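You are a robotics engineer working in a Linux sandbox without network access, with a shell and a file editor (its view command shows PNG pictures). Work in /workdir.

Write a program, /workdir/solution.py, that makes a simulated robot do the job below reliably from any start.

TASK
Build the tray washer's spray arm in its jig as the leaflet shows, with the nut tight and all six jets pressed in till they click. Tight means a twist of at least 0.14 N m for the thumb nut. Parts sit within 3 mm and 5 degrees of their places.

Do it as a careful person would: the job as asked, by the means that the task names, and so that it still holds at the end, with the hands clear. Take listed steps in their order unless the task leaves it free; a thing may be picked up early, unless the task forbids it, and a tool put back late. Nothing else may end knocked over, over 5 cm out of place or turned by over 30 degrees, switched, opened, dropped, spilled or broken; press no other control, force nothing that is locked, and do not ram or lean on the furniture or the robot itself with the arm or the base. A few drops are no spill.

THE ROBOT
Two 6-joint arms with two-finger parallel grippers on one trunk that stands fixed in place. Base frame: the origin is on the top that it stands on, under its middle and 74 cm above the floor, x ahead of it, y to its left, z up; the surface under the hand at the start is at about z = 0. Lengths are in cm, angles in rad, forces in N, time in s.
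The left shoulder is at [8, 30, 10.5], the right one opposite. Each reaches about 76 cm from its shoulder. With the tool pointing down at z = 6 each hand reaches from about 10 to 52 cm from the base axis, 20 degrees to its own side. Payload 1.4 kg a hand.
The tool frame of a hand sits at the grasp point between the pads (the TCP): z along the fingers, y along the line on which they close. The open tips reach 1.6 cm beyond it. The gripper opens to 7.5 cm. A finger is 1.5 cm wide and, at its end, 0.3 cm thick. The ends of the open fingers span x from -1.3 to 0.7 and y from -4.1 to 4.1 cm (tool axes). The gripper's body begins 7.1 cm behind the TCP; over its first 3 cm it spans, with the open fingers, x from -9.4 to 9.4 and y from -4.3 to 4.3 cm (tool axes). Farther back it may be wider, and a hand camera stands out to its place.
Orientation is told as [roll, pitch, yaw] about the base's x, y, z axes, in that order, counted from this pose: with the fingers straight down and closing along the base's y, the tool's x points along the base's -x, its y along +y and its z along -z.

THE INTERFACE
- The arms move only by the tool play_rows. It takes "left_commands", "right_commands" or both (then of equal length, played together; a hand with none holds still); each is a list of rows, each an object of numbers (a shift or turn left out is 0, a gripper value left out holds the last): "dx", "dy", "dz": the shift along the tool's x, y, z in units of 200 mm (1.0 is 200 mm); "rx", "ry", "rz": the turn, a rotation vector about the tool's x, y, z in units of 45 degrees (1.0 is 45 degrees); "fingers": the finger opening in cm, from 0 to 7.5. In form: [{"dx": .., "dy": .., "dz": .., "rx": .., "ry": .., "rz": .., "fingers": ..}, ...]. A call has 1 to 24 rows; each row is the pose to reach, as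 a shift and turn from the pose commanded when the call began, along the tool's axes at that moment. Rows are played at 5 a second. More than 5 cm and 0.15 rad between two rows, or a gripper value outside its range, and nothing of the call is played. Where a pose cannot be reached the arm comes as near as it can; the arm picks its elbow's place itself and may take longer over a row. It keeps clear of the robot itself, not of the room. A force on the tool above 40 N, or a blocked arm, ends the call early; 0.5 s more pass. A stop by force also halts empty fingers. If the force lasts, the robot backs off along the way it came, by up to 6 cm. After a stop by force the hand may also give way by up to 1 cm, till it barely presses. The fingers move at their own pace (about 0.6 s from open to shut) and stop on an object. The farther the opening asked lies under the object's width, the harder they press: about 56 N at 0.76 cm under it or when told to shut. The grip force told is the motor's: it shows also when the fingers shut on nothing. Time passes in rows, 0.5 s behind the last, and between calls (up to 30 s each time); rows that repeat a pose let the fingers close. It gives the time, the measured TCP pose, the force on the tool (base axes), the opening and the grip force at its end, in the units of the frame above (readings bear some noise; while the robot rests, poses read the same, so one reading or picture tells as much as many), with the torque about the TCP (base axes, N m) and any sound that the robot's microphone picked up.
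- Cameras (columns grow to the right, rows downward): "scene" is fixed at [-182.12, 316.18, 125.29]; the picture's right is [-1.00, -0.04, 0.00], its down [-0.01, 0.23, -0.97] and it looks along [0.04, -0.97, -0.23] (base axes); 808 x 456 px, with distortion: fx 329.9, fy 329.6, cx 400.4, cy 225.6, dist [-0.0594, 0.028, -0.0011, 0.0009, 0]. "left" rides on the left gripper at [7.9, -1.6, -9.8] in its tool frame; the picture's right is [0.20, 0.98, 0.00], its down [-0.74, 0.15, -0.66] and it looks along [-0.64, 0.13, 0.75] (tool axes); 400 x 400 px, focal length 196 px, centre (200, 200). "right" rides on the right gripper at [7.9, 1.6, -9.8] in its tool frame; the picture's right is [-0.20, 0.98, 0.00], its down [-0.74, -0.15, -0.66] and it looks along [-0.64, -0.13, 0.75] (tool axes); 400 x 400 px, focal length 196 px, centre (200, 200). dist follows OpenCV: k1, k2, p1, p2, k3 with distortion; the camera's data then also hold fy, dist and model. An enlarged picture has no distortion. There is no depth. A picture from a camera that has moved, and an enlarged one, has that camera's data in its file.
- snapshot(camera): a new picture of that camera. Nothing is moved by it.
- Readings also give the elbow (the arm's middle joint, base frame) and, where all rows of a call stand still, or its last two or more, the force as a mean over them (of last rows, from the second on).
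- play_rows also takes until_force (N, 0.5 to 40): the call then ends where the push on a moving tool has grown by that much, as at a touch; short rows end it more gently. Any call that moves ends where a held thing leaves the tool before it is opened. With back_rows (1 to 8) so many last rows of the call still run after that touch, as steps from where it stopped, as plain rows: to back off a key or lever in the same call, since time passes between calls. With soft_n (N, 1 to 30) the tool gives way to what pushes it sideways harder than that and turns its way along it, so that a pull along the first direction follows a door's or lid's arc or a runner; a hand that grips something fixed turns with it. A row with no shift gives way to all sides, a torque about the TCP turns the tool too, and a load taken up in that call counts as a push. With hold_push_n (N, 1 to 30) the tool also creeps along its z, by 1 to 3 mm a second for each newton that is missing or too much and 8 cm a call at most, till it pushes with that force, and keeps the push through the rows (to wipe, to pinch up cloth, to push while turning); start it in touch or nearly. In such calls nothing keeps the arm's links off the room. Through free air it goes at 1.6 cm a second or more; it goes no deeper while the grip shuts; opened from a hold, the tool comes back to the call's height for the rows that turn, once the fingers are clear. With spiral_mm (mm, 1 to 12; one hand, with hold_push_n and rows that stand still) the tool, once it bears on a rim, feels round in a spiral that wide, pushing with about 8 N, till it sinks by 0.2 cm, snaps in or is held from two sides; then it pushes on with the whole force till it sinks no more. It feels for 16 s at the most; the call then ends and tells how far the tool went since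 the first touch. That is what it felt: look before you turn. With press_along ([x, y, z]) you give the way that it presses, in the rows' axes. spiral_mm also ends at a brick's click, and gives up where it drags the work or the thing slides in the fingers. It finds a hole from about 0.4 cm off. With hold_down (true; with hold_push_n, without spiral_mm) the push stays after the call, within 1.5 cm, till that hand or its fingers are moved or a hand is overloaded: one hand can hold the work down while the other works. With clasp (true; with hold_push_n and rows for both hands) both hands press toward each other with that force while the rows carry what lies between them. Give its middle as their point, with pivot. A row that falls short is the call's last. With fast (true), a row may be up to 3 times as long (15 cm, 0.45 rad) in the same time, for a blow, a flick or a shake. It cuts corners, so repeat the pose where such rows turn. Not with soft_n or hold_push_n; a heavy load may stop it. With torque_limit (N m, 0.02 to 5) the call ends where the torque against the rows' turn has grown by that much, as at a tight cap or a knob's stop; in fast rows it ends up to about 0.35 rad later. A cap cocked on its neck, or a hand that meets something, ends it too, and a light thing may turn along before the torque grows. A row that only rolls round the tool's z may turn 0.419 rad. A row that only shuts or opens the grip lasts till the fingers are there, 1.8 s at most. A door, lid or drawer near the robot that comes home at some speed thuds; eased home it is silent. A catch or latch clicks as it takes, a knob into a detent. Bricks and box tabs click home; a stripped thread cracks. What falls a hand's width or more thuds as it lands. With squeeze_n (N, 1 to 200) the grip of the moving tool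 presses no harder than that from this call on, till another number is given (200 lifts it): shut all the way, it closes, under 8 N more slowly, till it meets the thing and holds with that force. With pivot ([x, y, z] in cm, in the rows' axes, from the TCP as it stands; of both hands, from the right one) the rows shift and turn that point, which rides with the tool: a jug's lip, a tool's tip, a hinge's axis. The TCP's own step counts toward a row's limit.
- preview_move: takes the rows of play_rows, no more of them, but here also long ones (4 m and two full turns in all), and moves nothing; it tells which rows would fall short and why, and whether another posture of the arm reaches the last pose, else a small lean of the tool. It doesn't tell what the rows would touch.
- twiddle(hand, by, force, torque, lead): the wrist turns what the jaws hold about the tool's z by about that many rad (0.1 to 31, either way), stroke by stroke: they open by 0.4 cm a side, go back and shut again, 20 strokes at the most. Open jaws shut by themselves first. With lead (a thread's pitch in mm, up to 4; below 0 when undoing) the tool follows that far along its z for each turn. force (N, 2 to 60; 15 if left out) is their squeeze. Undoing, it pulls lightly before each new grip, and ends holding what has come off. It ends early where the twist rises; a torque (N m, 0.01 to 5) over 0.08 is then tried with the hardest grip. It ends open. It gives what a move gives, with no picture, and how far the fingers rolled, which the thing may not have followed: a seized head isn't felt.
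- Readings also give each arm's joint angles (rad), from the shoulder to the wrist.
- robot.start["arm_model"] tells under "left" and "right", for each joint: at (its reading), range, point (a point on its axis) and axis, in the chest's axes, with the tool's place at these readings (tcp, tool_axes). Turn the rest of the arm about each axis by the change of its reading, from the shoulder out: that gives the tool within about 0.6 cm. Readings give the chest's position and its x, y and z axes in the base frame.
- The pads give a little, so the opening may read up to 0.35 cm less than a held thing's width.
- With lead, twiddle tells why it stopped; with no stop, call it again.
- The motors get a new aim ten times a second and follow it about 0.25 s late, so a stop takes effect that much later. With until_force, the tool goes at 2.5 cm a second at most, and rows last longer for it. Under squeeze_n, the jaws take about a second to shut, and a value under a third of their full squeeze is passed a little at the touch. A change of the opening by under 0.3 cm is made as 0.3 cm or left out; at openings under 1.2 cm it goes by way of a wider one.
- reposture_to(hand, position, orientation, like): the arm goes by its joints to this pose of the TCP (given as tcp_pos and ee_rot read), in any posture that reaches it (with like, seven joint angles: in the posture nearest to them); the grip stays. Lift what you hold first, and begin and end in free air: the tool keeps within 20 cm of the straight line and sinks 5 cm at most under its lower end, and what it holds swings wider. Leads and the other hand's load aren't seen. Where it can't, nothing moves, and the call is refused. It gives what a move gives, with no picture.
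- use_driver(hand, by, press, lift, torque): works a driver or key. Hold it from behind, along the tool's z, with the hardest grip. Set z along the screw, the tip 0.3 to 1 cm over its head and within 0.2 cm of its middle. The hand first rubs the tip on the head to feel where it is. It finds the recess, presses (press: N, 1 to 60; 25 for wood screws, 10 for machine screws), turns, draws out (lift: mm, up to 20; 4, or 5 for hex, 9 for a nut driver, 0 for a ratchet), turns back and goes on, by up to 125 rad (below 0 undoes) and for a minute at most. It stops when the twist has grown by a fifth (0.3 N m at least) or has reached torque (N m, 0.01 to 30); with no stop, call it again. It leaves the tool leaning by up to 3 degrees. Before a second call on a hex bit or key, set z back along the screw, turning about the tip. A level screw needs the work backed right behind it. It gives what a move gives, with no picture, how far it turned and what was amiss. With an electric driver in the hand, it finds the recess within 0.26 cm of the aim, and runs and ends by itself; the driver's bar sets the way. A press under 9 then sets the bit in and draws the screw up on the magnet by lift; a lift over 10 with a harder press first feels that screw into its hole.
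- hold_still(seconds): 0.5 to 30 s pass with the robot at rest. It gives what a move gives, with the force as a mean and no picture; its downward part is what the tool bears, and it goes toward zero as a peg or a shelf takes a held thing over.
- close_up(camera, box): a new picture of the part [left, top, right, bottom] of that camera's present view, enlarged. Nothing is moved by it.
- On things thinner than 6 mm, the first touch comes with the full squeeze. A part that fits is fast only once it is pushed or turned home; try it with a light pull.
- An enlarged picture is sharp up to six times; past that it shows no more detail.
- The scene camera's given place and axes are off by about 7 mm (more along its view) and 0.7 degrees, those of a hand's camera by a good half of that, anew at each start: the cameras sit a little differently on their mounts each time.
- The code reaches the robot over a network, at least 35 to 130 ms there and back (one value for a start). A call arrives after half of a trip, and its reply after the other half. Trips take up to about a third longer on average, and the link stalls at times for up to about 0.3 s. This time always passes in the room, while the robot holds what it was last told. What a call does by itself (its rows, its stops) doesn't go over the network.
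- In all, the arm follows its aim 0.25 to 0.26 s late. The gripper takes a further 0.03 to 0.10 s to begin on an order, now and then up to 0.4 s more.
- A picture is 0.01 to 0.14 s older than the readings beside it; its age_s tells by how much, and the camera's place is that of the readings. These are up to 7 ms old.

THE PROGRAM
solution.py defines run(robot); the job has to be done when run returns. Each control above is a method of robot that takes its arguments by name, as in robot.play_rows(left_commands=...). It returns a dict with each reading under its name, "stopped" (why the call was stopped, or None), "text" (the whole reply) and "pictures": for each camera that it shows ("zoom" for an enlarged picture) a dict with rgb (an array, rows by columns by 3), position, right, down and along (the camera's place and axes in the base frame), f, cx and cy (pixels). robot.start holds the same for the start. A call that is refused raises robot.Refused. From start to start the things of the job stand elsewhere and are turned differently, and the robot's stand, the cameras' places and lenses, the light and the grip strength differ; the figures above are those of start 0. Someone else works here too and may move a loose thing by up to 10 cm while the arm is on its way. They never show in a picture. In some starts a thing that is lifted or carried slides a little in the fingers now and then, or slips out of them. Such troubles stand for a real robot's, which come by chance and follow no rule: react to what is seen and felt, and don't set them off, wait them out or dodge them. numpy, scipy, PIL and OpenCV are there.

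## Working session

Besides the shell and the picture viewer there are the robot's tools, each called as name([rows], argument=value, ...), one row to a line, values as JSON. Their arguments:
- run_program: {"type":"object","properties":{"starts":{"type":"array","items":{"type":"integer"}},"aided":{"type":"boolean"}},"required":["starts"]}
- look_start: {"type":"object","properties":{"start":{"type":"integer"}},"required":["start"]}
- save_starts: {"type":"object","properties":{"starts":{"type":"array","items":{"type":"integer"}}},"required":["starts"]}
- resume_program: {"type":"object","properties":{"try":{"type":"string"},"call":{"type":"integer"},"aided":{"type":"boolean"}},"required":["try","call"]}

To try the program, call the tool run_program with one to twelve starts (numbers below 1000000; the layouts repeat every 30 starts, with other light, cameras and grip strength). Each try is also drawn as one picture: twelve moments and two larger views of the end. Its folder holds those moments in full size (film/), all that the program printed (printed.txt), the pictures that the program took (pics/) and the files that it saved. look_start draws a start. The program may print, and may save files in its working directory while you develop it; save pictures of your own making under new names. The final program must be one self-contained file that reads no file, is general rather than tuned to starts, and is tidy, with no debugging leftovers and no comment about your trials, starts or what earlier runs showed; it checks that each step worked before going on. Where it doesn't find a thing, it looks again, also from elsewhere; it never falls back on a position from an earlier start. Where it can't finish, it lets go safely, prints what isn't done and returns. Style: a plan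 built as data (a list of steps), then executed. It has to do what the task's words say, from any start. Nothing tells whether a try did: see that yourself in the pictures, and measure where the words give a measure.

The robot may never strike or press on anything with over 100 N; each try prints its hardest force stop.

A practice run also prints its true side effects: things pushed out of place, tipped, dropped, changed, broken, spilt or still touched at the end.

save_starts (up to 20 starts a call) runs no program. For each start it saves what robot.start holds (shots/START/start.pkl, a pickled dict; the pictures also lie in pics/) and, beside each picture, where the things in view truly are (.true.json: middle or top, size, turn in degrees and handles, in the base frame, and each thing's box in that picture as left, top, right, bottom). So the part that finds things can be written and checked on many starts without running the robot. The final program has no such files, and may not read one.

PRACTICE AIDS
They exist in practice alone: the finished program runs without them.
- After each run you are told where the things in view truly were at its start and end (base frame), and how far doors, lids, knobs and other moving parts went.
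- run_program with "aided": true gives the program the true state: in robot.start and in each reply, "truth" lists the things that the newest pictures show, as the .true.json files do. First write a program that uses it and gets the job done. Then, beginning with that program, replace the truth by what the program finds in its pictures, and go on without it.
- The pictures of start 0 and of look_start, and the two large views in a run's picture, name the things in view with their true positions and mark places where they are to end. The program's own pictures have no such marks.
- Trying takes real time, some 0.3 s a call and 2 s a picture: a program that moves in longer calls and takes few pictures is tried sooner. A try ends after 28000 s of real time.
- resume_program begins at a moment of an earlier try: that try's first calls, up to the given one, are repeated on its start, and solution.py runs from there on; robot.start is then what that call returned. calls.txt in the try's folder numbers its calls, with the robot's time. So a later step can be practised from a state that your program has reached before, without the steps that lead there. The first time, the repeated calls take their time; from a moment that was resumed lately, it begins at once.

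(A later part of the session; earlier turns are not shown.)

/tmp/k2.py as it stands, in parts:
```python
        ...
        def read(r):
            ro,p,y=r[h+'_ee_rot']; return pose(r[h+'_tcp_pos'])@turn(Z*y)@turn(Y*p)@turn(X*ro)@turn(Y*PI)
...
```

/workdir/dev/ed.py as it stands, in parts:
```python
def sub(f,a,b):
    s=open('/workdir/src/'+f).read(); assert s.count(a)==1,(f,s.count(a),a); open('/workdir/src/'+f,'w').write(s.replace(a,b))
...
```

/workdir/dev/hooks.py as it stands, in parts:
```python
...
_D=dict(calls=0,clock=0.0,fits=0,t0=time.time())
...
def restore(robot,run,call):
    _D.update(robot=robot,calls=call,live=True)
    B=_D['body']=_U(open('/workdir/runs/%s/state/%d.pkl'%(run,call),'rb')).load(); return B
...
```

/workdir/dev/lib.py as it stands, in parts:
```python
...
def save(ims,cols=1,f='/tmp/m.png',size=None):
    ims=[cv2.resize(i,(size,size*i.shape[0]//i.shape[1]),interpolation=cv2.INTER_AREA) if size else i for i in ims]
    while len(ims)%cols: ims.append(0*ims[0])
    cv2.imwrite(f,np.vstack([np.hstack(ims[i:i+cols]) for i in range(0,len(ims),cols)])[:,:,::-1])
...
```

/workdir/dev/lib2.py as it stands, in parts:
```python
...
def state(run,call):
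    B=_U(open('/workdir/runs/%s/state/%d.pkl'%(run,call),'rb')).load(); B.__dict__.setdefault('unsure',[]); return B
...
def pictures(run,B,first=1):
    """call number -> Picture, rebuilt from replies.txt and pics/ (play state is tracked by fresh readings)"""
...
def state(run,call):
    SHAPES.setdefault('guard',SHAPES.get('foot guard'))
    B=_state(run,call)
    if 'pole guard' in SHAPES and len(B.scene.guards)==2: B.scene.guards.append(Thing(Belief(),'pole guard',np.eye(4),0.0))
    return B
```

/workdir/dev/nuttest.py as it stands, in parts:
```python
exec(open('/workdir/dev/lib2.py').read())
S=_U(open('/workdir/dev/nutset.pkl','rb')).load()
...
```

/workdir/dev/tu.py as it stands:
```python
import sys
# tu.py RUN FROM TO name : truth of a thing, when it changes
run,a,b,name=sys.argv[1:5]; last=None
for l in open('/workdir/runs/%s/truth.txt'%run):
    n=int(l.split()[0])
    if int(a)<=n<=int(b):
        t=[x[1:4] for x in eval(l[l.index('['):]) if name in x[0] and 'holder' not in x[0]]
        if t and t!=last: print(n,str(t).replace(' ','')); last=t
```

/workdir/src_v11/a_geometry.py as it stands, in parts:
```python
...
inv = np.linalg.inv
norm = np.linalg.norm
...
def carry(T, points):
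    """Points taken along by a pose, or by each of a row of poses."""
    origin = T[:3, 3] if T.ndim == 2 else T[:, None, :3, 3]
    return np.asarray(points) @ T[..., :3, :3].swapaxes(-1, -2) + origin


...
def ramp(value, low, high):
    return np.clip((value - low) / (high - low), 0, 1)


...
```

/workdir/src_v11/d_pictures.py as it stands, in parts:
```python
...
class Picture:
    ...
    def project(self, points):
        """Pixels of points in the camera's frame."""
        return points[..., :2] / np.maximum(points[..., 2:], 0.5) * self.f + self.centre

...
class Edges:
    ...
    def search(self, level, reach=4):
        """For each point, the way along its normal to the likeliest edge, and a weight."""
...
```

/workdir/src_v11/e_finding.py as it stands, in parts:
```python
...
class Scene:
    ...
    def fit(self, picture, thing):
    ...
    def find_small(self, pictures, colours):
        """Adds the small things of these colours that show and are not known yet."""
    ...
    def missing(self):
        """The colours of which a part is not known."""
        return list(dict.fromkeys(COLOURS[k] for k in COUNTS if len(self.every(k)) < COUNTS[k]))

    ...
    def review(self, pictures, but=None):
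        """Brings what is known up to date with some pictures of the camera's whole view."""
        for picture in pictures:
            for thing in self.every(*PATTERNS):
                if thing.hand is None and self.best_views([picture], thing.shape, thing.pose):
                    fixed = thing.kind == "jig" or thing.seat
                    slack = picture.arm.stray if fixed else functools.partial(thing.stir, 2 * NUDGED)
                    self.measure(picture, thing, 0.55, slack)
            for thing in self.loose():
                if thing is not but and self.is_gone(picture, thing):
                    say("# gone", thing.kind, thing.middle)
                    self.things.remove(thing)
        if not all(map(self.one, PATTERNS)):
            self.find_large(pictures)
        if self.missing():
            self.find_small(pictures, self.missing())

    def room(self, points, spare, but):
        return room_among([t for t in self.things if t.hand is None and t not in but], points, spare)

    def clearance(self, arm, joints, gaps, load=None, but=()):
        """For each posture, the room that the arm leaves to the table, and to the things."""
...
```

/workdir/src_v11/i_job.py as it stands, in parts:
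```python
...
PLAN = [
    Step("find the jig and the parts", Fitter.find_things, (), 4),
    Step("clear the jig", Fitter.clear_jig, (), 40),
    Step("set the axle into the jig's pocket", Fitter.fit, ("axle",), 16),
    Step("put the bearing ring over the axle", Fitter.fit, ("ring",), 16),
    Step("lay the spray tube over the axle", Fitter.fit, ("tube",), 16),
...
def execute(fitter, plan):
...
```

```bash
cd /workdir && grep -n "MARK" runs/058_start131/log.txt | cut -c1-120; grep -v "fit \|route\|swung\|touch" runs/058_start131/log.txt | awk '$1>=250' | cut -c1-170 | head -90; python dev/tu.py 058_start131 1 600 "thumb nut" | cut -c1-150 | head
```

```text
1:0 MARK STEP 0 find the jig and the parts clock 0 real 0 cpu 0
30:56 MARK STEP 1 clear the jig clock 52 real 95 cpu 13
100:108 MARK STEP 2 set the axle into the jig's pocket clock 141 real 190 cpu 20
158:149 MARK aimed clock 203 real 257 cpu 30
169:160 MARK STEP 3 put the bearing ring over the axle clock 214 real 268 cpu 31
215:193 MARK aimed clock 256 real 319 cpu 40
236:214 MARK STEP 4 lay the spray tube over the axle clock 277 real 343 cpu 40
268:244 MARK aimed clock 312 real 381 cpu 42
289:264 MARK STEP 5 put the thumb nut on clock 333 real 404 cpu 42
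264 # seated [ 0.08  0.04  0.01 -0.01 -0.    0.  ]
264 MARK STEP 5 put the thumb nut on clock 333 real 404 cpu 42
264 # seats [0.14] [0]
269 #    ['nut1 0.08 300', 'nut0 0.06 0', 'nut1 0.06 344', 'nut2 0.02 0']
269 # TROUBLE put the thumb nut on Trouble('the nut is not where it seemed to be')
292 # tops nut [0.53 0.53 0.56 0.56 0.57 0.59 0.64 0.64]
313 # gone blue jet [33.25 -0.09  0.95]
313 #    ['nut0 0.45 0', 'nut2 0.45 0', 'nut1 0.31 59', 'nut1 0.26 165']
313 # black [17.2 52.   1. ] 0.43 nut 0.45
313 #    ['blue jet0 0.69 180', 'blue jet0 0.49 0', 'blue jet2 0.48 135', 'blue jet0 0.45 224']
313 # blue [34.   1.6  1. ] 0.98 blue jet 0.69
313 # seats [0.15] [0]
317 #    ['nut1 0.00 330']
317 # TROUBLE put the thumb nut on Trouble('the nut is not where it seemed to be')
341 #    ['nut2 0.39 0', 'nut1 0.36 270', 'nut0 0.35 0', 'nut1 0.34 150']
341 # black [ 16.  -54.8   1. ] 0.35 nut 0.39
341 # seats [0.14] [0]
345 #    ['nut1 0.20 59', 'nut0 0.11 0', 'nut2 0.09 0', 'nut1 0.07 300']
345 # TROUBLE put the thumb nut on Trouble('the nut is not where it seemed to be')
370 #    ['nut1 0.53 195', 'nut1 0.35 255', 'nut2 0.35 0', 'nut1 0.35 90']
370 # black [ 13.2 -52.8   1. ] 0.33 nut 0.53
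370 # seats [0.13] [0]
373 #    ['nut1 0.11 59', 'nut2 0.07 0', 'nut0 0.07 0', 'nut1 0.06 255']
373 # TROUBLE put the thumb nut on Trouble('the nut is not where it seemed to be')
397 # gone blue jet [34.5   1.71  0.95]
397 #    ['blue jet0 0.69 165', 'blue jet0 0.47 0', 'blue jet0 0.43 315', 'blue jet2 0.41 180']
397 # blue [34.   0.4  1. ] 0.99 blue jet 0.69
397 # tops nut [0.54 0.54 0.55 0.55 0.57 0.59 0.6  0.66]
418 # gone blue jet [34.43 -0.05  0.95]
418 #    ['nut0 0.41 0', 'nut2 0.35 0', 'nut1 0.25 165']
418 # black [17.2 52.   1. ] 0.49 nut 0.41
418 #    ['blue jet0 0.76 180', 'blue jet0 0.49 0', 'blue jet2 0.46 119', 'blue jet2 0.45 165']
418 # blue [34.   1.6  1. ] 0.98 blue jet 0.76
418 # seats [0.15] [0]
422 #    ['nut1 0.00 330']
422 # TROUBLE put the thumb nut on Trouble('the nut is not where it seemed to be')
447 #    ['nut2 0.54 0', 'nut0 0.51 0', 'nut1 0.50 105', 'nut1 0.40 330']
447 # black [ 16.  -55.2   1. ] 0.36 nut 0.54
447 # seats [0.14] [0]
451 #    ['nut1 0.22 75', 'nut2 0.09 0', 'nut1 0.08 315', 'nut1 0.07 270']
451 # TROUBLE put the thumb nut on Trouble('the nut is not where it seemed to be')
477 #    ['nut1 0.39 90', 'nut2 0.36 0', 'nut1 0.35 150', 'nut1 0.34 270']
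477 # black [ 12.8 -52.8   1. ] 0.37 nut 0.39
477 # seats [0.13] [0]
481 #    ['nut1 0.11 59', 'nut2 0.08 0', 'nut0 0.08 0', 'nut1 0.08 300']
481 # TROUBLE put the thumb nut on Trouble('the nut is not where it seemed to be')
504 # tops nut [0.51 0.51 0.56 0.56 0.57 0.59 0.61 0.61]
525 #    ['nut0 0.46 0', 'nut2 0.41 0', 'nut1 0.30 239', 'nut1 0.28 315']
525 # black [17.2 52.4  1. ] 0.44 nut 0.46
525 # seats [0.15] [0]
529 #    ['nut1 0.00 330']
529 # TROUBLE put the thumb nut on Trouble('the nut is not where it seemed to be')
554 #    ['nut2 0.40 0', 'nut0 0.34 0', 'nut1 0.34 105', 'nut1 0.32 270']
554 # black [ 15.6 -54.8   1. ] 0.35 nut 0.40
10 [[[33.6,0.7,0.8],-96.0,0]]
```

```bash
cd /workdir && awk '$1<=108' runs/058_start131/log.txt | grep -v "fit \|route\|swung\|touch" | cut -c1-170 | head -50; grep "^20 \|^22 \|^24 " runs/058_start131/truth.txt | head -1 | cut -c1-900;  python - <<'E'
exec(open('/workdir/dev/lib2.py').read())
run='058_start131'
B=state(run,264); P=pictures(run,B); tiles=[]
for k,p in P.items():
    c=carry(inv(p.camera),np.array([[33.6,0.7,0.8]])); u=p.project(c)[0]
    if c[0,2]<3 or p.enlarged or not (10<u[0]<390 and 10<u[1]<300): continue
    im=cv2.resize((255*(p.rgb/255.)**.7).astype(np.uint8),None,fx=4,fy=4,interpolation=cv2.INTER_CUBIC)
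    x,y=np.clip((u*4-130).astype(int),0,1600-260); t=im[y:y+260,x:x+260].copy(); cv2.putText(t,str(k),(3,18),0,.6,(255,0,255),2); tiles.append(t)
save(tiles[:24],6)
E
```

```text
0 MARK STEP 0 find the jig and the parts clock 0 real 0 cpu 0
56 # jig [0.72 0.69 0.52]
56 # tube [0.8  0.57 0.45]
56 # holder [0.9  0.76 0.42]
56 # leaflet [0.98 0.65 0.75]
56 #    ['stopper0 0.79 210', 'stopper1 0.49 29', 'stopper1 0.47 210', 'stopper0 0.35 29']
56 # yellow [ 33.6 -24.    1. ] 1.0 stopper 0.79
56 #    ['axle0 0.68 45', 'stopper0 0.45 90', 'axle0 0.37 0', 'stopper0 0.35 45']
56 # yellow [13.2 -3.2  1. ] 1.0 axle 0.68
56 #    ['stopper0 0.00 14']
56 # yellow [63.2 48.   1. ] 0.95 stopper 0.00
56 #    ['stopper0 0.58 0', 'stopper0 0.45 119', 'stopper1 0.37 119', 'stopper1 0.36 165']
56 # yellow [64.4 48.   1. ] 0.94 stopper 0.58
56 #    ['ring0 0.83 0', 'ring1 0.42 300', 'ring1 0.40 119', 'ring1 0.23 165']
56 # white [20.4 10.4  1. ] 0.46 ring 0.83
56 #    ['nut1 0.47 135']
56 # black [33.6  1.2  1. ] 0.32 nut 0.47
56 #    ['blue jet0 0.61 315', 'blue jet2 0.47 29', 'blue jet0 0.47 0', 'blue jet0 0.46 195']
56 # blue [47.6 46.4  1. ] 0.99 blue jet 0.61
56 #    ['blue jet0 0.56 180', 'blue jet0 0.54 0', 'blue jet2 0.49 0', 'blue jet0 0.48 224']
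56 # blue [67.6 28.4  1. ] 0.98 blue jet 0.56
56 #    ['blue jet0 0.83 210', 'blue jet0 0.73 165', 'blue jet0 0.71 14', 'blue jet2 0.53 315']
56 # blue [51.6 21.6  1. ] 0.95 blue jet 0.83
56 #    ['blue jet0 0.83 165', 'blue jet0 0.67 344', 'blue jet0 0.66 119', 'blue jet2 0.46 344']
56 # blue [34.4  0.8  1. ] 0.54 blue jet 0.83
56 #    ['red jet0 0.62 300', 'red jet2 0.50 330', 'red jet0 0.35 135', 'red jet2 0.34 14']
56 # red [46.   9.2  1. ] 0.99 red jet 0.62
56 #    ['red jet0 0.44 180', 'red jet0 0.40 0', 'red jet2 0.40 0', 'red jet2 0.24 45']
56 # red [65.2 35.6  1. ] 0.98 red jet 0.44
56 MARK STEP 1 clear the jig clock 52 real 95 cpu 13
60 # gone blue jet [35.06 -0.43  0.95]
60 #    ['blue jet0 0.51 165', 'blue jet0 0.43 300', 'blue jet0 0.39 344', 'blue jet2 0.34 150']
60 # blue [34.   0.8  1. ] 1.0 blue jet 0.51
61 #    ['nut1 0.31 210', 'nut1 0.28 29', 'nut1 0.16 119']
67 #    ['nut1 0.26 135', 'nut1 0.17 344', 'nut1 0.14 210', 'nut2 0.09 0']
67 # TROUBLE clear the jig Trouble('the nut is not where it seemed to be')
69 # gone blue jet [34.51  1.2   0.95]
69 #    ['nut1 0.00 165']
69 # black [34.   1.6  1. ] 0.36 nut 0.00
69 #    ['nut2 0.35 0', 'nut0 0.33 0']
69 # black [ 33.6 -49.2   1. ] 0.34 nut 0.35
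69 #    ['nut2 0.36 0', 'nut0 0.35 0']
69 # black [ 33.2 -50.4   1. ] 0.27 nut 0.36
69 #    ['blue jet0 0.78 180', 'blue jet2 0.42 180', 'blue jet0 0.42 29', 'blue jet2 0.39 285']
69 # blue [32.8  0.4  1. ] 0.99 blue jet 0.78
73 #    ['blue jet0 0.97 195', 'blue jet2 0.31 224', 'blue jet0 0.26 29', 'blue jet2 0.24 330']
73 # plan blue jet 0 [51.64 21.41  0.96] home 0.08 direct inf
73 # detour 2.72 ('left', array([32.8, 23.6]), np.float64(0.4510000000000006), np.float64(1.9100000000000001))
85 # at grasp [-0.03  0.05 -0.03 -0.    0.   -0.  ]
87 # grip blue jet 1.77 1.91 [ 0.04 -0.05  0.04  0.    0.   -0.  ]
20 [['spray tube', [22.4, 26.0, 1.3], 31.0, 0, [0.0, 2.6]], ['end stopper', [65.0, 49.4, 1.0], 93.0, 0, [0.0, 1.9]], ['end stopper', [33.4, -24.2, 1.0], 27.0, 0, [0.0, 1.9]], ['blue jet', [68.1, 28.0, 1.0], 27.0, 90, [0.0, 1.9]], ['blue jet', [51.8, 21.1, 0.9], -75.0, 90, [-0.2, 2.1]], ['blue jet', [48.0, 46.3, 1.0], -30.0, 90, [0.0, 1.9]], ['red jet', [45.8, 9.0, 1.1], 117.0, 90, [0.0, 2.2]], ['red jet', [65.4, 35.4, 1.1], 176.0, 90, [0.0, 2.2]], ['jet holder', [54.8, 37.1, 1.2], -135.0, 0, [0.0, 2.4]], ['leaflet', [63.9, 0.1, 13.3], -141.0, 0, [0.0, 26.5]]]
```

View /tmp/m.png

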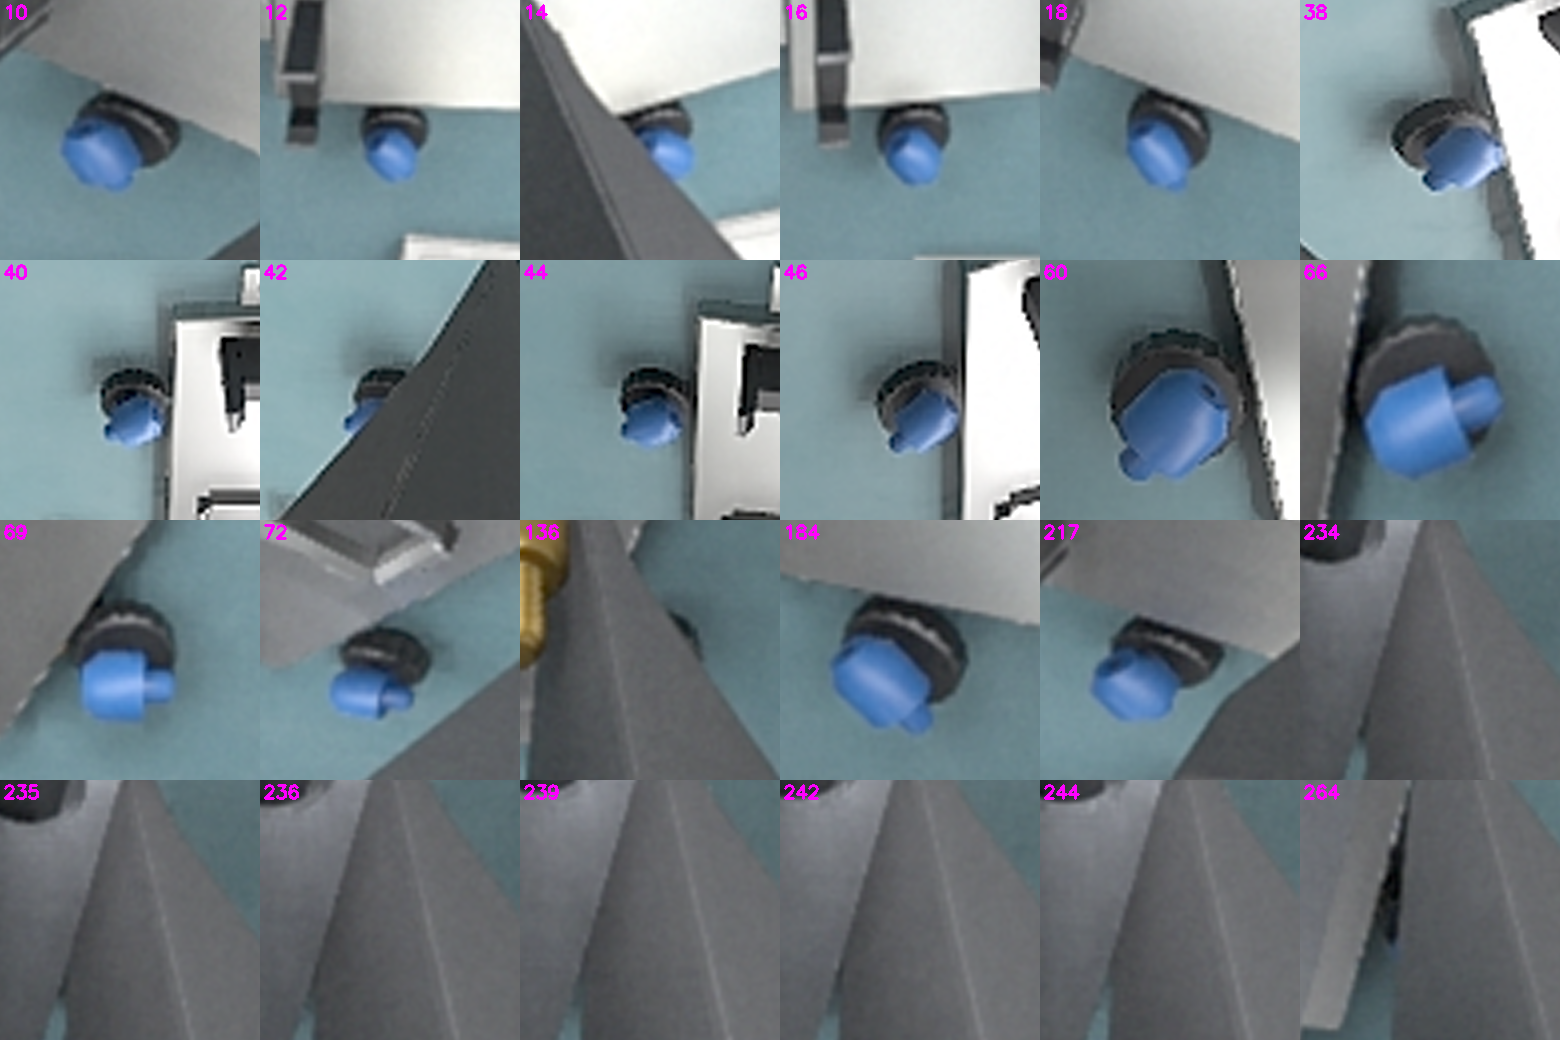

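```bash
cd /workdir && sed -n 300,392p src/e_finding.py; for r in 047_start101 $(ls runs | grep -E "start(41|71)$"); do echo == $r; awk '$1<=175 && $1>56' runs/$r/log.txt | grep -v "fit \|route\|swung\|touch\|at grasp\|detour" | cut -c1-140 | head -14; done
```

```text
                for yaw in np.arange(24 if not upright else 1 if kind in ROUND else 6) * PI / 12:
                    place = spot_at(spot[0], spot[1], yaw, floor) @ rest
                    score, middle, spots = 0.0, carry(place, SHAPES[kind].middle), []
                    for picture, signs, back in views:
                        seen = carry(back, middle)
                        scale = picture.f / norm(seen)
                        area, step = picture.best_overlap(signs, SHAPES[kind], back @ place,
                                                          reach * scale)
                        score += area / scale ** 2
                        spots.append(picture.ground(picture.project(seen) + step, middle[2]))
                    guesses.append((score, kind, number, yaw, (spots[0] - middle)[:2] + spot[:2]))
        guesses.sort(key=lambda guess: -guess[0])
        tried, (picture, _, back) = [], views[0]
        for score, kind, number, yaw, (x, y) in guesses:
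            share = max(score, 0) / max(guesses[0][0], 1e-6)
            alike = [t[4] for t in tried if t[1] == kind and t[3] == number]
            if (share > 0.5 or not tried) and len(alike) < 3 and all(np.cos(yaw - np.array(alike)) < 0.8):
                place = spot_at(x, y, yaw, self.floor((x, y))) @ RESTS[kind][number]
                root = np.kron(np.eye(2), place[:3, :3].T) * (0.3, 0.3, 0.4, 0.06, 0.06, 0.15)
                fit = Fit(picture, SHAPES[kind], colour, back @ place, root @ root.T,
                          self.blockers(picture, SHAPES[kind], back @ place, but))
                odds = 1.0 if number == 0 else 0.95 if kind in self.fallen else 0.8
                odds *= FAINT.get((kind, number), 1.0)
                tried.append((fit.quality * share * odds, kind, place, number, yaw))
        say("#   ", ["%s%d %.2f %d" % (t[1], t[3], t[0], np.degrees(t[4]))
                     for t in sorted(tried, key=lambda t: -t[0])[:4]])
        return max(tried, key=lambda entry: entry[0])[:3]

    def identify(self, pictures, thing):
        """Finds anew of which kind a small thing is, and how it lies, from close pictures; gives how
        well that fits."""
        kinds, place = [kind for kind in COLOURS if COLOURS[kind] == COLOURS[thing.kind]], thing.pose
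        if COLOURS[thing.kind] in HUES or not self.floor(thing.middle):
            _, thing.kind, place = self.recognise(pictures, kinds, thing.middle, 2.0, [thing])
        picture, thing.shape, tried = pictures[0], SHAPES[thing.kind], []
        ray = (picture.camera - place)[:3, 3]
        for raised, height, tilt, odds in ((0, 0.02, 0.005, 1), (0.4, 0.4, 0.2, 0.9),
                                           (1.4, 0.5, 0.2, 0.88)):
            spread = (0.4, 0.4, height, tilt, tilt, 0.15)
            thing.put(pose(raised * ray / ray[2]) @ place, spread)
            fit = self.fit(picture, thing)
            lowest = carry(picture.camera @ fit.pose, thing.shape.corners)[:, 2].min()
            tried.append((odds * fit.quality * (lowest > -1.2), fit, thing.value, spread))
        quality, fit, place, spread = max(tried, key=lambda entry: entry[0])
        thing.put(place, spread)
        thing.stir((1, 1, 0, 0, 0, 0.5))
        if quality > 0.5:
            self.accept(picture, thing, fit)
        return quality

    def tube_spot(self, pictures, tube):
        """The frame of the spot that the tube lies on, from where its ends show and what is under it."""
        along, axis = np.arange(-360, 361) * TUBE_END / 180, tube.pose[:3, 0]
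        votes = np.zeros(len(along))
        for picture in pictures:
            line = carry(inv(picture.camera), tube.middle + TUBE_SIDE / 2 * Z + along[:, None] * axis)
            pixels = picture.project(line)
            grey = sample(self.unexplained(picture, "grey", [tube]).astype(np.float32), pixels)
            votes += (picture.inside(pixels) & (line[:, 2] > 3)) * np.nan_to_num(grey - 0.5)
        best = np.argmax(np.convolve(votes, np.ones(361), "same") - 0.5 * abs(along))
        spot = spot_at(*(tube.middle + along[best] * axis)[:2], np.arctan2(axis[1], axis[0]))
        points = np.vstack([0.999 * TUBE_END * np.array([X, -X])] + [
            carry(inv(spot) @ base.pose, base.shape.points) for base in self.every("jig", "holder")])
        points = points[(abs(points[:, :2]) < (TUBE_END, TUBE_SIDE / 2 - 0.3)).all(1)]
        (a, _, low), (b, _, high) = points[points[:, 0] < 0].T[..., None], points[points[:, 0] > 0].T
        slopes = (high - low) / (b - a)
        props = np.unravel_index(np.argmax(low - slopes * a), slopes.shape)
        say("# tube spot", along[best], (low - slopes * a)[props], slopes[props])
        return spot @ shift(z=(low - slopes * a)[props]) @ turn(-Y * np.arctan(slopes[props]))

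    def identify_tube(self, pictures, tube):
        """Finds where the tube lies, and from its holes on which side if it may have fallen."""
        def holes_shown(picture, rest):
            T, score = inv(picture.camera) @ tube.pose @ rest, 0.0
            for x, side in [(0, -1)] + [(x, 1) for x in sum(HOLES.values(), (0,))]:
                points = carry(T, [(x + way, 0, TUBE_SIDE * (side > 0))
                                   for way in (0, -0.4, 0.4, -1.5, 1.5)])
                pixels, facing = picture.project(points), -side * T[:3, 2] @ unit(points[0])
                if (facing > 0.3 and picture.inside(pixels).all()
                        and sample(picture.room().astype(np.uint8), pixels).all()):
                    light = sample(picture.tones(1), pixels)[:, 0]
                    darker = ramp(light[3:].min() - light[:3].min(), 0.2, 0.6)
                    score += (darker - 0.5) * facing ** 2 * (1 if x else 2.5)
            return score

        if "tube" not in self.fallen:
            return float(self.measure(pictures[0], tube, 0.4, lambda: tube.stir(NUDGED)))
        tube.shape = ROLLED_TUBE
        for _ in range(2):
            tube.put(self.tube_spot(pictures, tube), (0.6, 0.6, 0.02, 0.002, 0.002, 0.04))
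            found = self.measure(pictures[0], tube, 0.4, lambda: tube.stir(PROPPED))
        scores = [sum(holes_shown(picture, rest) for picture in pictures) for rest in RESTS["tube"]]
        say("# holes", found, np.array(scores))
== 047_start101
58 # gone blue jet [34.89 -0.57  0.95]
58 #    ['blue jet0 0.66 165', 'blue jet2 0.42 150', 'blue jet0 0.40 344', 'blue jet0 0.32 300']
58 # blue [33.6  0.8  1. ] 1.0 blue jet 0.66
59 #    ['nut1 0.31 45', 'nut1 0.28 224', 'nut1 0.19 0']
59 # TROUBLE clear the jig Trouble('the nut is not where it seemed to be')
62 #    ['nut1 0.00 59']
62 # black [ 56.4 -24.    1. ] 0.18 nut 0.00
62 #    ['nut1 0.67 210', 'nut1 0.43 0', 'nut1 0.39 75']
62 # black [35.6 30.4  1. ] 0.18 nut 0.67
66 #    ['blue jet0 0.94 165', 'blue jet2 0.49 165', 'blue jet0 0.30 210', 'blue jet0 0.22 14']
66 # plan blue jet 0 [33.81  0.96  1.  ] home 0.08 direct inf
81 # grip blue jet 2.19 2.29 [ 0.05 -0.02 -0.    0.    0.    0.  ]
109 #    ['nut1 0.00 150']
109 # TROUBLE clear the jig Trouble('the nut is not where it seemed to be')
== 037_start41
58 # gone blue jet [35.28 -0.63  0.95]
58 #    ['blue jet0 0.65 165', 'blue jet0 0.32 330', 'blue jet0 0.30 285', 'blue jet1 0.27 0']
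58 # blue [33.6  1.2  1. ] 1.0 blue jet 0.65
59 #    ['nut1 0.26 29', 'nut1 0.25 224']
59 # TROUBLE clear the jig Trouble('the nut is not where it seemed to be')
61 #    ['nut1 0.33 255', 'nut1 0.24 75']
61 # black [33.2  0.4  1. ] 0.29 nut 0.33
61 #    ['nut1 0.26 255', 'nut1 0.22 75']
61 # black [34.  -0.8  1. ] 0.2 nut 0.26
61 #    ['nut1 0.32 255', 'nut1 0.19 75']
61 # black [32.   0.4  1. ] 0.19 nut 0.32
61 #    ['nut1 0.28 255', 'nut1 0.25 75']
61 # black [34.4  0.4  1. ] 0.17 nut 0.28
62 #    ['blue jet0 0.94 165', 'blue jet0 0.35 210', 'blue jet0 0.33 315', 'blue jet1 0.19 0']
```

```bash
cd /workdir && awk '$1<=82 && $1>=65' runs/047_start101/log.txt | grep -v "route\|swung\|touch" | cut -c1-140; echo; awk '$1<=90 && $1>=62' runs/037_start41/log.txt | grep -v "route\|swung\|touch" | cut -c1-140 | head -24; ls runs | grep -E "start(11|71)$"; grep -c "gone" runs/058_*/log.txt runs/053_*/log.txt | cut -d/ -f2,3 | sed 's/\/log.txt//' | tr '\n' ' '
```

```text
65    fit jig q 0.86 ev 940/1092 strain 1.3 [ 0.03 -0.15  0.04 -0.43 -0.17 -0.1 ]
66 #    ['blue jet0 0.94 165', 'blue jet2 0.49 165', 'blue jet0 0.30 210', 'blue jet0 0.22 14']
66    fit blue jet q 0.94 ev 778/737 strain 390.6 [-0.57 -0.37  1.72 -1.51  1.08  5.37]
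66    fit blue jet q 0.94 ev 785/725 strain 7.1 [ -0.45  -0.3    1.37 -11.78   3.58   5.31]
66    fit blue jet q 0.94 ev 782/831 strain 0.5 [-0.1  -0.11  0.36  3.92  0.14  5.17]
66 # plan blue jet 0 [33.81  0.96  1.  ] home 0.08 direct inf
66 # detour 2.67 ('right', array([32.8, -7.2]), np.float64(0.508897178700505), np.float64(2.2900179259560116))
71    fit blue jet q 0.94 ev 791/738 strain 54.1 [-0.58  0.08  1.74  0.62  0.11 -0.64]
71    fit blue jet q 0.94 ev 794/732 strain 35.4 [-0.58  0.08  1.74 -0.21  0.35 -0.66]
75    fit blue jet q 0.94 ev 812/846 strain 11.2 [ 0.01  0.21  0.54 -2.12  0.26  0.1 ]
78    fit blue jet q 0.92 ev 856/887 strain 7.4 [-0.06  0.14  0.21 -2.21  0.24 -0.11]
80 # at grasp [-0.04  0.01 -0.   -0.   -0.   -0.  ]
81 # grip blue jet 2.19 2.29 [ 0.05 -0.02 -0.    0.    0.    0.  ]

62 #    ['blue jet0 0.94 165', 'blue jet0 0.35 210', 'blue jet0 0.33 315', 'blue jet1 0.19 0']
62    fit blue jet q 0.42 ev 264/613 strain 76.6 [-0.02 -0.26  0.45  0.12  3.12  9.15]
62    fit blue jet q 0.95 ev 627/578 strain 4.7 [-0.06 -0.45  1.15  2.49  0.14  4.66]
62    fit blue jet q 0.94 ev 623/616 strain 0.6 [ 0.12 -0.1   0.19  8.64 -1.31  4.54]
62 # plan blue jet 0 [33.8   0.87  2.41] home 0.08 direct inf
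62 # detour 2.53 ('right', array([35.6, -4.4]), np.float64(0.391), np.float64(1.9100000000000001))
66    fit blue jet q 0.94 ev 761/761 strain 4.1 [-0.26  0.1   0.48  0.19  0.12 -0.31]
69    fit blue jet q 0.94 ev 803/855 strain 3.7 [-0.15  0.12  0.13 -0.59  0.23 -0.05]
74    fit blue jet q 0.96 ev 890/945 strain 1.6 [-0.09  0.03  0.08 -0.78  0.19 -0.11]
76 # at grasp [-0.01  0.02 -0.15 -0.   -0.   -0.  ]
77 # grip blue jet 1.77 1.91 [ 0.01 -0.    0.05 -0.   -0.    0.  ]
012_start11
032_start11
033_start11
034_start11
035_start11
058_start124:0 058_start130:0 058_start131:5 058_start132:0 058_start133:0 058_start134:0 058_start135:0 058_start136:0 058_start144:0 058_start273:1 058_start98:0 058_start99:0 053_start107:0 053_start108:0 053_start109:0 053_start110:0 053_start111:0 053_start112:0 053_start113:0 053_start114:0 053_start115:0 053_start150:0 053_start213:0 053_start243:1 
```

```bash
cd /workdir && cat > /tmp/p5.py <<'E'
import glob,re,numpy as np
rows=[]
for f in sorted(glob.glob('runs/05[38]_*/log.txt')+glob.glob('runs/04[127]_*/log.txt')):
    L=open(f).read().split('\n')
    for i,l in enumerate(L):
        if re.match(r"\d+ #    \['",l) and all(' fit ' in x and x.split()[0]==l.split()[0] for x in L[i+1:i+4]):
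            m=[re.search(r'fit (.*) q (\S+) ev.*strain (\S+) \[\s*(\S+)\s+(\S+)\s+(\S+)',x) for x in L[i+1:i+4]]
            if len({x.group(1) for x in m})>1 or m[0].group(1) in('jig','tube','holder','leaflet'): continue
            q=np.array([float(x.group(2)) for x in m]); s=np.array([float(x.group(3)) for x in m])
            old=np.argmax(q*[1,.9,.88]); new=np.argmax((q-.005*np.maximum(s-10,0))*[1,.9,.88])
            rows.append((old,new,s[0]))
            if old!=new and q.max()>.5: print(f.split('/')[1],l.split()[0],m[0].group(1),q,s,old,'->',new,'dz',m[0].group(6))
r=np.array(rows); print(len(r),np.percentile(r[r[:,0]==0,2],[50,90,99]))
E
python /tmp/p5.py
```

```text
041_start51 248 nut [0.58 0.8  0.72] [ 9.2 55.3 11.2] 1 -> 2 dz 0.05
041_start54 380 stopper [0.92 0.91 0.95] [30.   0.8  4.4] 0 -> 2 dz 0.06
041_start55 714 blue jet [0.94 0.96 0.95] [28.2  0.6  1.1] 0 -> 1 dz 0.75
042_start74 834 stopper [0.53 0.54 0.57] [27.9 21.9  8.5] 0 -> 2 dz 0.9
042_start74 936 stopper [0.43 0.56 0.57] [ 5.5 21.8 15.1] 1 -> 2 dz 0.11
042_start75 104 stopper [0.39 0.5  0.64] [14.9 12.6 39.5] 2 -> 1 dz 0.01
042_start76 209 axle [0.6  0.61 0.61] [60.4  1.7  3.1] 0 -> 1 dz 0.28
042_start79 554 nut [0.67 0.67 0.67] [25.7  0.5  3.3] 0 -> 1 dz 0.3
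042_start80 1342 stopper [0.83 0.87 0.87] [33.6  0.8  5. ] 0 -> 1 dz -0.15
042_start82 154 stopper [0.39 0.56 0.33] [ 3.6 38.8  4.9] 1 -> 0 dz 0.
042_start84 248 ring [0.22 0.51 0.52] [ 2.2 30.7 14.3] 1 -> 2 dz 0.17
042_start84 251 ring [0.33 0.85 0.85] [ 1.2 22.4  5.4] 1 -> 2 dz 0.02
042_start84 1059 stopper [0.85 0.89 0.89] [24.2  1.2  5.8] 0 -> 1 dz -0.2
042_start84 1100 stopper [0.8  0.88 0.89] [21.7  0.6  2.1] 0 -> 1 dz 0.48
042_start85 1125 stopper [0.85 0.86 0.86] [36.6  0.7  4.5] 0 -> 1 dz 0.03
047_start101 66 blue jet [0.94 0.94 0.94] [390.6   7.1   0.5] 0 -> 1 dz 1.72
047_start105 101 stopper [0.42 0.58 0.68] [52.6  9.4 39.2] 2 -> 1 dz 0.14
047_start105 155 stopper [0.5  0.65 0.58] [ 6.1 76.3  1. ] 1 -> 2 dz 0.15
058_start132 549 stopper [0.86 0.93 0.93] [19.6  0.9  5.1] 0 -> 1 dz -0.06
058_start99 417 stopper [0.9 0.9 0.9] [33.6  0.3  3.3] 0 -> 1 dz 0.18
1315 [ 2.     8.11  24.122]
```

```bash
cd /workdir && cat > /tmp/e2.py <<'E'
exec(open('/workdir/dev/ed.py').read())
sub('e_finding.py','''            tried.append((odds * fit.quality * (lowest > -1.2), fit, thing.value, spread))
''','''            odds *= (lowest > -1.2) * ramp(fit.strain, 260, 60)
            tried.append((odds * fit.quality, fit, thing.value, spread))
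''')
sub('e_finding.py','''        """Brings what is known up to date with some pictures of the camera's whole view."""
        for picture in pictures:
''','''        """Brings what is known up to date with some pictures of the camera's whole view.  A part that
        seems to shift from view to view lies on something, perhaps on a part that is missing."""
        lacking, before = bool(self.missing()), set(self.things)
        for picture in pictures:
''')
sub('e_finding.py','''            self.find_small(pictures, self.missing())

    def room(''','''            self.find_small(pictures, self.missing())
        for old, new in itertools.product(before - set(self.things), set(self.things) - before):
            if old.kind == new.kind and norm(old.middle - new.middle) < 4:
                new.in_the_way = old.in_the_way or lacking

    def room(''')
E
python /tmp/e2.py; cat > /tmp/x.py <<'E'
def run(robot):
    B = restore(robot, '058_start131', 56); _D['plan'] = len(PLAN) - 1; execute(B, PLAN[1:7])
E
python dev/build.py /tmp/x.py; grep -n "^class Thing" -A16 src/c_estimation.py
```

```text
2641 lines
153:class Thing(Estimate):
154-    """A thing in the room; its estimate is in the base frame, or in that of the holding hand."""
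155-
156-    def __init__(self, belief, kind, place, spread):
157-        super().__init__(belief, place, np.zeros(6))
158-        self.kind, self.shape = kind, SHAPES[kind]
159-        self.hand, self.grasp, self.seat, self.angle = None, None, None, 0.0
160-        self.inspected, self.in_the_way, self.setbacks, self.tried = False, False, 0, []
161-        self.put(place, spread)
162-
163-    def put(self, place, spread):
164-        """Starts the estimate anew."""
165-        self.value = place
166-        self.fade(np.zeros(6))
167-        self.stir(spread)
168-
169-    def stir(self, spread):
```

resume_program(try="058_start131", call=56, aided=true)

```text
start 131: the program ran to its end; ended at 743 s after 533 calls; force stops 0; side effects: none; picture: runs/059_start131/film.png
truly, at the start (base frame, cm): spray tube middle [22.4, 26.0, 1.3], turned 31.0 degrees; end stopper middle [33.4, -24.2, 1.0], turned 27.0 degrees; blue jet middle [68.1, 28.0, 1.0], turned 27.0 degrees; blue jet middle [48.0, 46.3, 1.0], turned -30.0 degrees; red jet middle [45.8, 9.0, 1.1], turned 117.0 degrees; red jet middle [65.4, 35.4, 1.1], turned 176.0 degrees; jet holder middle [54.8, 37.1, 1.2], turned -135.0 degrees; leaflet middle [63.9, 0.1, 13.3], turned -141.0 degrees
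truly, at the end (base frame, cm): spray tube middle [36.5, 11.7, 5.1], turned -135.0 degrees; end stopper middle [65.0, 49.4, 1.0], turned 93.0 degrees; blue jet middle [48.0, 46.3, 1.0], turned -30.0 degrees; jet holder middle [54.8, 37.1, 1.2], turned -135.0 degrees
Stopped, as the nut is not where it seemed to be. Not done: put the thumb nut on; tighten the thumb nut
```

```bash
cd /workdir; grep -v "route\|swung\|touch\|at grasp" runs/059_start131/log.txt | awk '$1<=130' | cut -c1-150 | head -70; echo ...; grep "gone\|plan \|TROUBLE\|MARK STEP\|# blue\|# black" runs/059_start131/log.txt | awk '$1>130' | cut -c1-120 | head -50
```

```text
56 MARK STEP 1 clear the jig clock 0 real 28 cpu 0
60    fit jig q 0.87 ev 1024/1166 strain 1.4 [-0.14 -0.01  0.09 -0.27 -0.28  0.23]
60    fit tube q 0.92 ev 159/171 strain 0.3 [-0.06  0.02  0.03  0.02  0.07  0.1 ]
60 # gone blue jet [35.06 -0.43  0.95]
60 #    ['blue jet0 0.54 165', 'blue jet0 0.43 315', 'blue jet2 0.36 150', 'blue jet2 0.34 330']
60 # blue [34.   0.8  1. ] 1.0 blue jet 0.54
61 #    ['nut1 0.28 210', 'nut1 0.26 29', 'nut1 0.23 119']
61    fit nut q 0.36 ev 365/1064 strain 1.5 [ 0.26 -0.33  0.01 -0.24  0.44 -4.84]
61    fit nut q 0.45 ev 537/1240 strain 7.5 [  0.6   -0.18  -0.8  -27.04  22.96  -1.04]
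61    fit nut q 0.38 ev 414/1173 strain 0.2 [ 0.28  0.03 -0.12  0.45  0.32  1.66]
67    fit jig q 0.85 ev 717/878 strain 6.3 [ 0.4  -0.37 -0.04 -0.48 -0.34  0.18]
67 # gone blue jet [34.36  1.22  0.95]
67 #    ['blue jet0 0.32 315', 'blue jet2 0.30 315', 'blue jet2 0.28 180', 'blue jet0 0.00 165']
67 # blue [34.4  0.4  1. ] 0.39 blue jet 0.32
68 #    ['nut1 0.17 119', 'nut1 0.14 330', 'nut1 0.08 285']
68    fit nut q 0.26 ev 191/797 strain 6.1 [ 1.1   0.25  0.01  0.53  0.3  18.59]
68    fit nut q 0.36 ev 351/1124 strain 2.7 [-0.41  0.57 -0.    3.05  7.15 15.45]
68    fit nut q 0.38 ev 383/1140 strain 2.3 [-0.4   0.52  0.28  1.86  8.1  12.83]
68 # TROUBLE clear the jig Trouble('the nut is not where it seemed to be')
71    fit jig q 0.73 ev 821/1102 strain 3.4 [ 0.14  0.1   0.26  0.29 -0.01  0.16]
71 #    ['nut1 0.00 105']
71 # black [33.2  1.6  1. ] 0.19 nut 0.00
71 #    ['nut1 0.00 105']
71 # black [32.8  0.4  1. ] 0.18 nut 0.00
71 #    ['blue jet0 0.68 165', 'blue jet2 0.48 165', 'blue jet0 0.40 0', 'blue jet0 0.40 315']
71 # blue [33.6  0.4  1. ] 0.99 blue jet 0.68
92    fit jig q 0.70 ev 510/708 strain 1.5 [-0.09  0.11  0.02  0.28 -0.14  0.02]
92    fit tube q 0.87 ev 261/291 strain 3.1 [ 0.12 -0.12 -0.01  0.15  0.01  0.1 ]
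92    fit holder q 0.89 ev 315/361 strain 1.1 [-0.08  0.01  0.09  0.2  -0.12  0.1 ]
92    fit jig q 0.73 ev 909/1235 strain 1.3 [-0.02 -0.04 -0.1  -0.1   0.34  0.09]
92    fit tube q 0.82 ev 388/476 strain 5.4 [-0.08  0.07  0.19  0.35  0.09 -0.05]
92    fit holder q 0.97 ev 279/286 strain 0.3 [-0.01 -0.    0.03  0.1   0.01 -0.12]
92    fit jig q 0.75 ev 772/1030 strain 1.0 [-0.11 -0.06 -0.05 -0.11  0.09  0.18]
92    fit leaflet q 1.00 ev 224/231 strain 0.7 [-0.09 -0.19  0.    0.18 -0.02 -0.18]
92    fit jig q 0.76 ev 1222/1618 strain 0.9 [ 0.06 -0.1  -0.06  0.1   0.03 -0.01]
92    fit leaflet q 1.00 ev 290/290 strain 1.3 [-0.02  0.12 -0.08  0.28  0.16  0.14]
92    fit jig q 0.73 ev 740/1003 strain 1.0 [ 0.06  0.01 -0.03  0.22 -0.2   0.04]
92    fit holder q 0.97 ev 336/343 strain 1.3 [-0.09  0.03  0.1   0.16 -0.11  0.05]
92    fit leaflet q 0.99 ev 351/354 strain 0.5 [ 0.08  0.05 -0.07  0.08  0.07  0.1 ]
92    fit holder q 0.80 ev 321/442 strain 2.5 [ 0.25  0.02 -0.08 -0.14 -0.15 -0.02]
92    fit tube q 0.95 ev 339/361 strain 0.3 [ 0.    0.01  0.03 -0.08 -0.05  0.12]
92    fit holder q 0.68 ev 155/263 strain 9.8 [0.17 0.06 0.09 0.05 0.27 0.3 ]
92    fit nut q 0.19 ev 22/139 strain 4.6 [ 0.03  1.64 -0.09  0.19  0.01 -0.05]
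92    fit nut q 0.19 ev 31/203 strain 4.0 [ 0.06  1.52 -0.11  0.2   0.05 -0.07]
92    fit nut q 0.35 ev 51/145 strain 9.7 [-1.07  2.15 -0.2   0.42  0.2  -0.21]
92    fit nut q 0.52 ev 73/230 strain 11.6 [-1.2   2.35 -0.26  0.44  0.31 -0.27]
92    fit nut q 0.37 ev 54/153 strain 2.6 [-0.15  1.22 -0.07  0.19  0.07 -0.09]
92    fit nut q 0.50 ev 75/250 strain 3.5 [-0.21  1.41 -0.15  0.29  0.16 -0.12]
92    fit nut q 0.40 ev 60/162 strain 1.2 [ 0.74  0.31  0.03 -0.   -0.04  0.03]
92    fit nut q 0.27 ev 66/242 strain 1.5 [ 0.77  0.14  0.14 -0.22 -0.1   0.06]
92    fit nut q 0.38 ev 58/174 strain 5.6 [ 1.67 -0.6   0.14 -0.24 -0.18  0.15]
92    fit nut q 0.34 ev 83/270 strain 6.6 [ 1.79 -0.75  0.16 -0.31 -0.17  0.17]
92    fit nut q 0.36 ev 54/191 strain 15.5 [ 2.58 -1.48  0.22 -0.46 -0.3   0.27]
92    fit nut q 0.34 ev 81/278 strain 13.1 [ 2.22 -1.71  0.14 -0.29 -0.18  0.24]
92    fit nut q 0.44 ev 27/102 strain 4.5 [ 0.48  1.52 -0.13  0.29  0.07  0.02]
92    fit nut q 0.36 ev 30/161 strain 4.4 [ 0.39  1.56 -0.12  0.36  0.02  0.03]
92    fit nut q 0.37 ev 25/105 strain 3.7 [ 1.3   0.63  0.01  0.03 -0.07  0.1 ]
92    fit nut q 0.37 ev 31/159 strain 3.5 [ 1.27  0.65  0.03  0.1  -0.1   0.1 ]
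92    fit nut q 0.37 ev 54/111 strain 2.3 [-1.13  0.26 -0.05  0.1   0.1  -0.11]
92    fit nut q 0.32 ev 35/158 strain 5.5 [ 1.68  0.61  0.03 -0.01 -0.15  0.11]
92    fit nut q 0.40 ev 60/117 strain 0.9 [-0.24 -0.68  0.05 -0.1  -0.01  0.02]
92    fit nut q 0.56 ev 58/183 strain 3.0 [ 1.16  0.6   0.04 -0.01 -0.1   0.05]
92    fit nut q 0.37 ev 57/145 strain 5.2 [ 0.7  -1.58  0.16 -0.33 -0.15  0.14]
92    fit nut q 0.59 ev 73/236 strain 7.4 [ 2.03 -0.27  0.15 -0.26 -0.21  0.11]
92    fit nut q 0.38 ev 63/189 strain 5.5 [ 1.7   0.46  0.04 -0.02 -0.14  0.02]
92    fit nut q 0.27 ev 50/231 strain 3.5 [ 1.43 -0.12  0.05 -0.12 -0.23  0.1 ]
92    fit nut q 0.26 ev 34/147 strain 2.7 [-0.67  1.06 -0.15  0.23  0.23 -0.09]
92    fit nut q 0.26 ev 17/100 strain 5.5 [-1.64  0.76 -0.15  0.19  0.29 -0.21]
92    fit nut q 0.26 ev 33/142 strain 1.2 [-0.8  -0.23 -0.05  0.04  0.11 -0.06]
92    fit nut q 0.09 ev 5/87 strain 2.7 [ 0.64  1.06 -0.03  0.12 -0.01  0.03]
...
156 MARK STEP 2 set the axle into the jig's pocket clock 210 real 173 cpu 45
162 # plan axle 0 [13.51 -2.48  3.4 ] home 0.00 direct 0.00
210 MARK STEP 3 put the bearing ring over the axle clock 282 real 234 cpu 54
214 # plan ring 0 [20.05 10.11  0.6 ] home 0.11 direct 0.11
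263 MARK STEP 4 lay the spray tube over the axle clock 342 real 287 cpu 62
266 # plan tube 0 [22.25 25.9   1.31] home 0.08 direct 0.08
315 MARK STEP 5 put the thumb nut on clock 399 real 340 cpu 63
319 # TROUBLE put the thumb nut on Trouble('the nut is not where it seemed to be')
343 # black [ 15.6 -55.2   1. ] 0.36 nut 0.49
347 # TROUBLE put the thumb nut on Trouble('the nut is not where it seemed to be')
373 # black [ 13.2 -52.8   1. ] 0.39 nut 0.41
376 # TROUBLE put the thumb nut on Trouble('the nut is not where it seemed to be')
421 # black [17.2 52.   1. ] 0.5 nut 0.41
425 # TROUBLE put the thumb nut on Trouble('the nut is not where it seemed to be')
450 # black [ 16.4 -55.6   1. ] 0.33 nut 0.53
454 # TROUBLE put the thumb nut on Trouble('the nut is not where it seemed to be')
479 # black [ 12.8 -52.4   1. ] 0.34 nut 0.52
482 # TROUBLE put the thumb nut on Trouble('the nut is not where it seemed to be')
526 # black [17.2 52.   1. ] 0.55 nut 0.48
533 # TROUBLE put the thumb nut on Trouble('the nut is not where it seemed to be')
558 # black [ 15.6 -55.2   1. ] 0.35 nut 0.63
563 # TROUBLE put the thumb nut on Trouble('the nut is not where it seemed to be')
589 # black [ 12.8 -53.2   1. ] 0.33 nut 0.43
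```

```bash
cd /workdir && diff -r src src_v11; python dev/tu.py 059_start131 1 700 "thumb nut" | cut -c1-150 | head; python dev/tu.py 059_start131 1 700 "blue jet" | cut -c1-220 | tail -8
```

```text
diff -r src/e_finding.py src_v11/e_finding.py
342,343c342
<             odds *= (lowest > -1.2) * ramp(fit.strain, 260, 60)
<             tried.append((odds * fit.quality, fit, thing.value, spread))
---
>             tried.append((odds * fit.quality * (lowest > -1.2), fit, thing.value, spread))
487,489c486
<         """Brings what is known up to date with some pictures of the camera's whole view.  A part that
<         seems to shift from view to view lies on something, perhaps on a part that is missing."""
<         lacking, before = bool(self.missing()), set(self.things)
---
>         """Brings what is known up to date with some pictures of the camera's whole view."""
504,506d500
<         for old, new in itertools.product(before - set(self.things), set(self.things) - before):
<             if old.kind == new.kind and norm(old.middle - new.middle) < 4:
<                 new.in_the_way = old.in_the_way or lacking
60 [[[33.6,0.7,0.8],-96.0,0]]
569 [[[33.0,23.9,0.9],-30.0,90],[[48.0,46.3,1.0],-30.0,90]]
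571 [[[68.1,28.0,1.0],27.0,90],[[33.0,23.9,0.9],-30.0,90],[[48.0,46.3,1.0],-30.0,90],[[33.7,0.6,2.5],-100.0,90]]
573 [[[68.1,28.0,1.0],27.0,90],[[33.0,23.9,0.9],-30.0,90],[[33.7,0.6,2.5],-100.0,90]]
577 [[[33.7,0.6,2.5],-100.0,90]]
579 [[[68.1,28.0,1.0],27.0,90],[[33.0,23.9,0.9],-30.0,90],[[33.7,0.6,2.5],-100.0,90]]
581 [[[68.1,28.0,1.0],27.0,90],[[33.0,23.9,0.9],-30.0,90],[[48.0,46.3,1.0],-30.0,90]]
583 [[[68.1,28.0,1.0],27.0,90],[[48.0,46.3,1.0],-30.0,90]]
589 [[[48.0,46.3,1.0],-30.0,90]]
```

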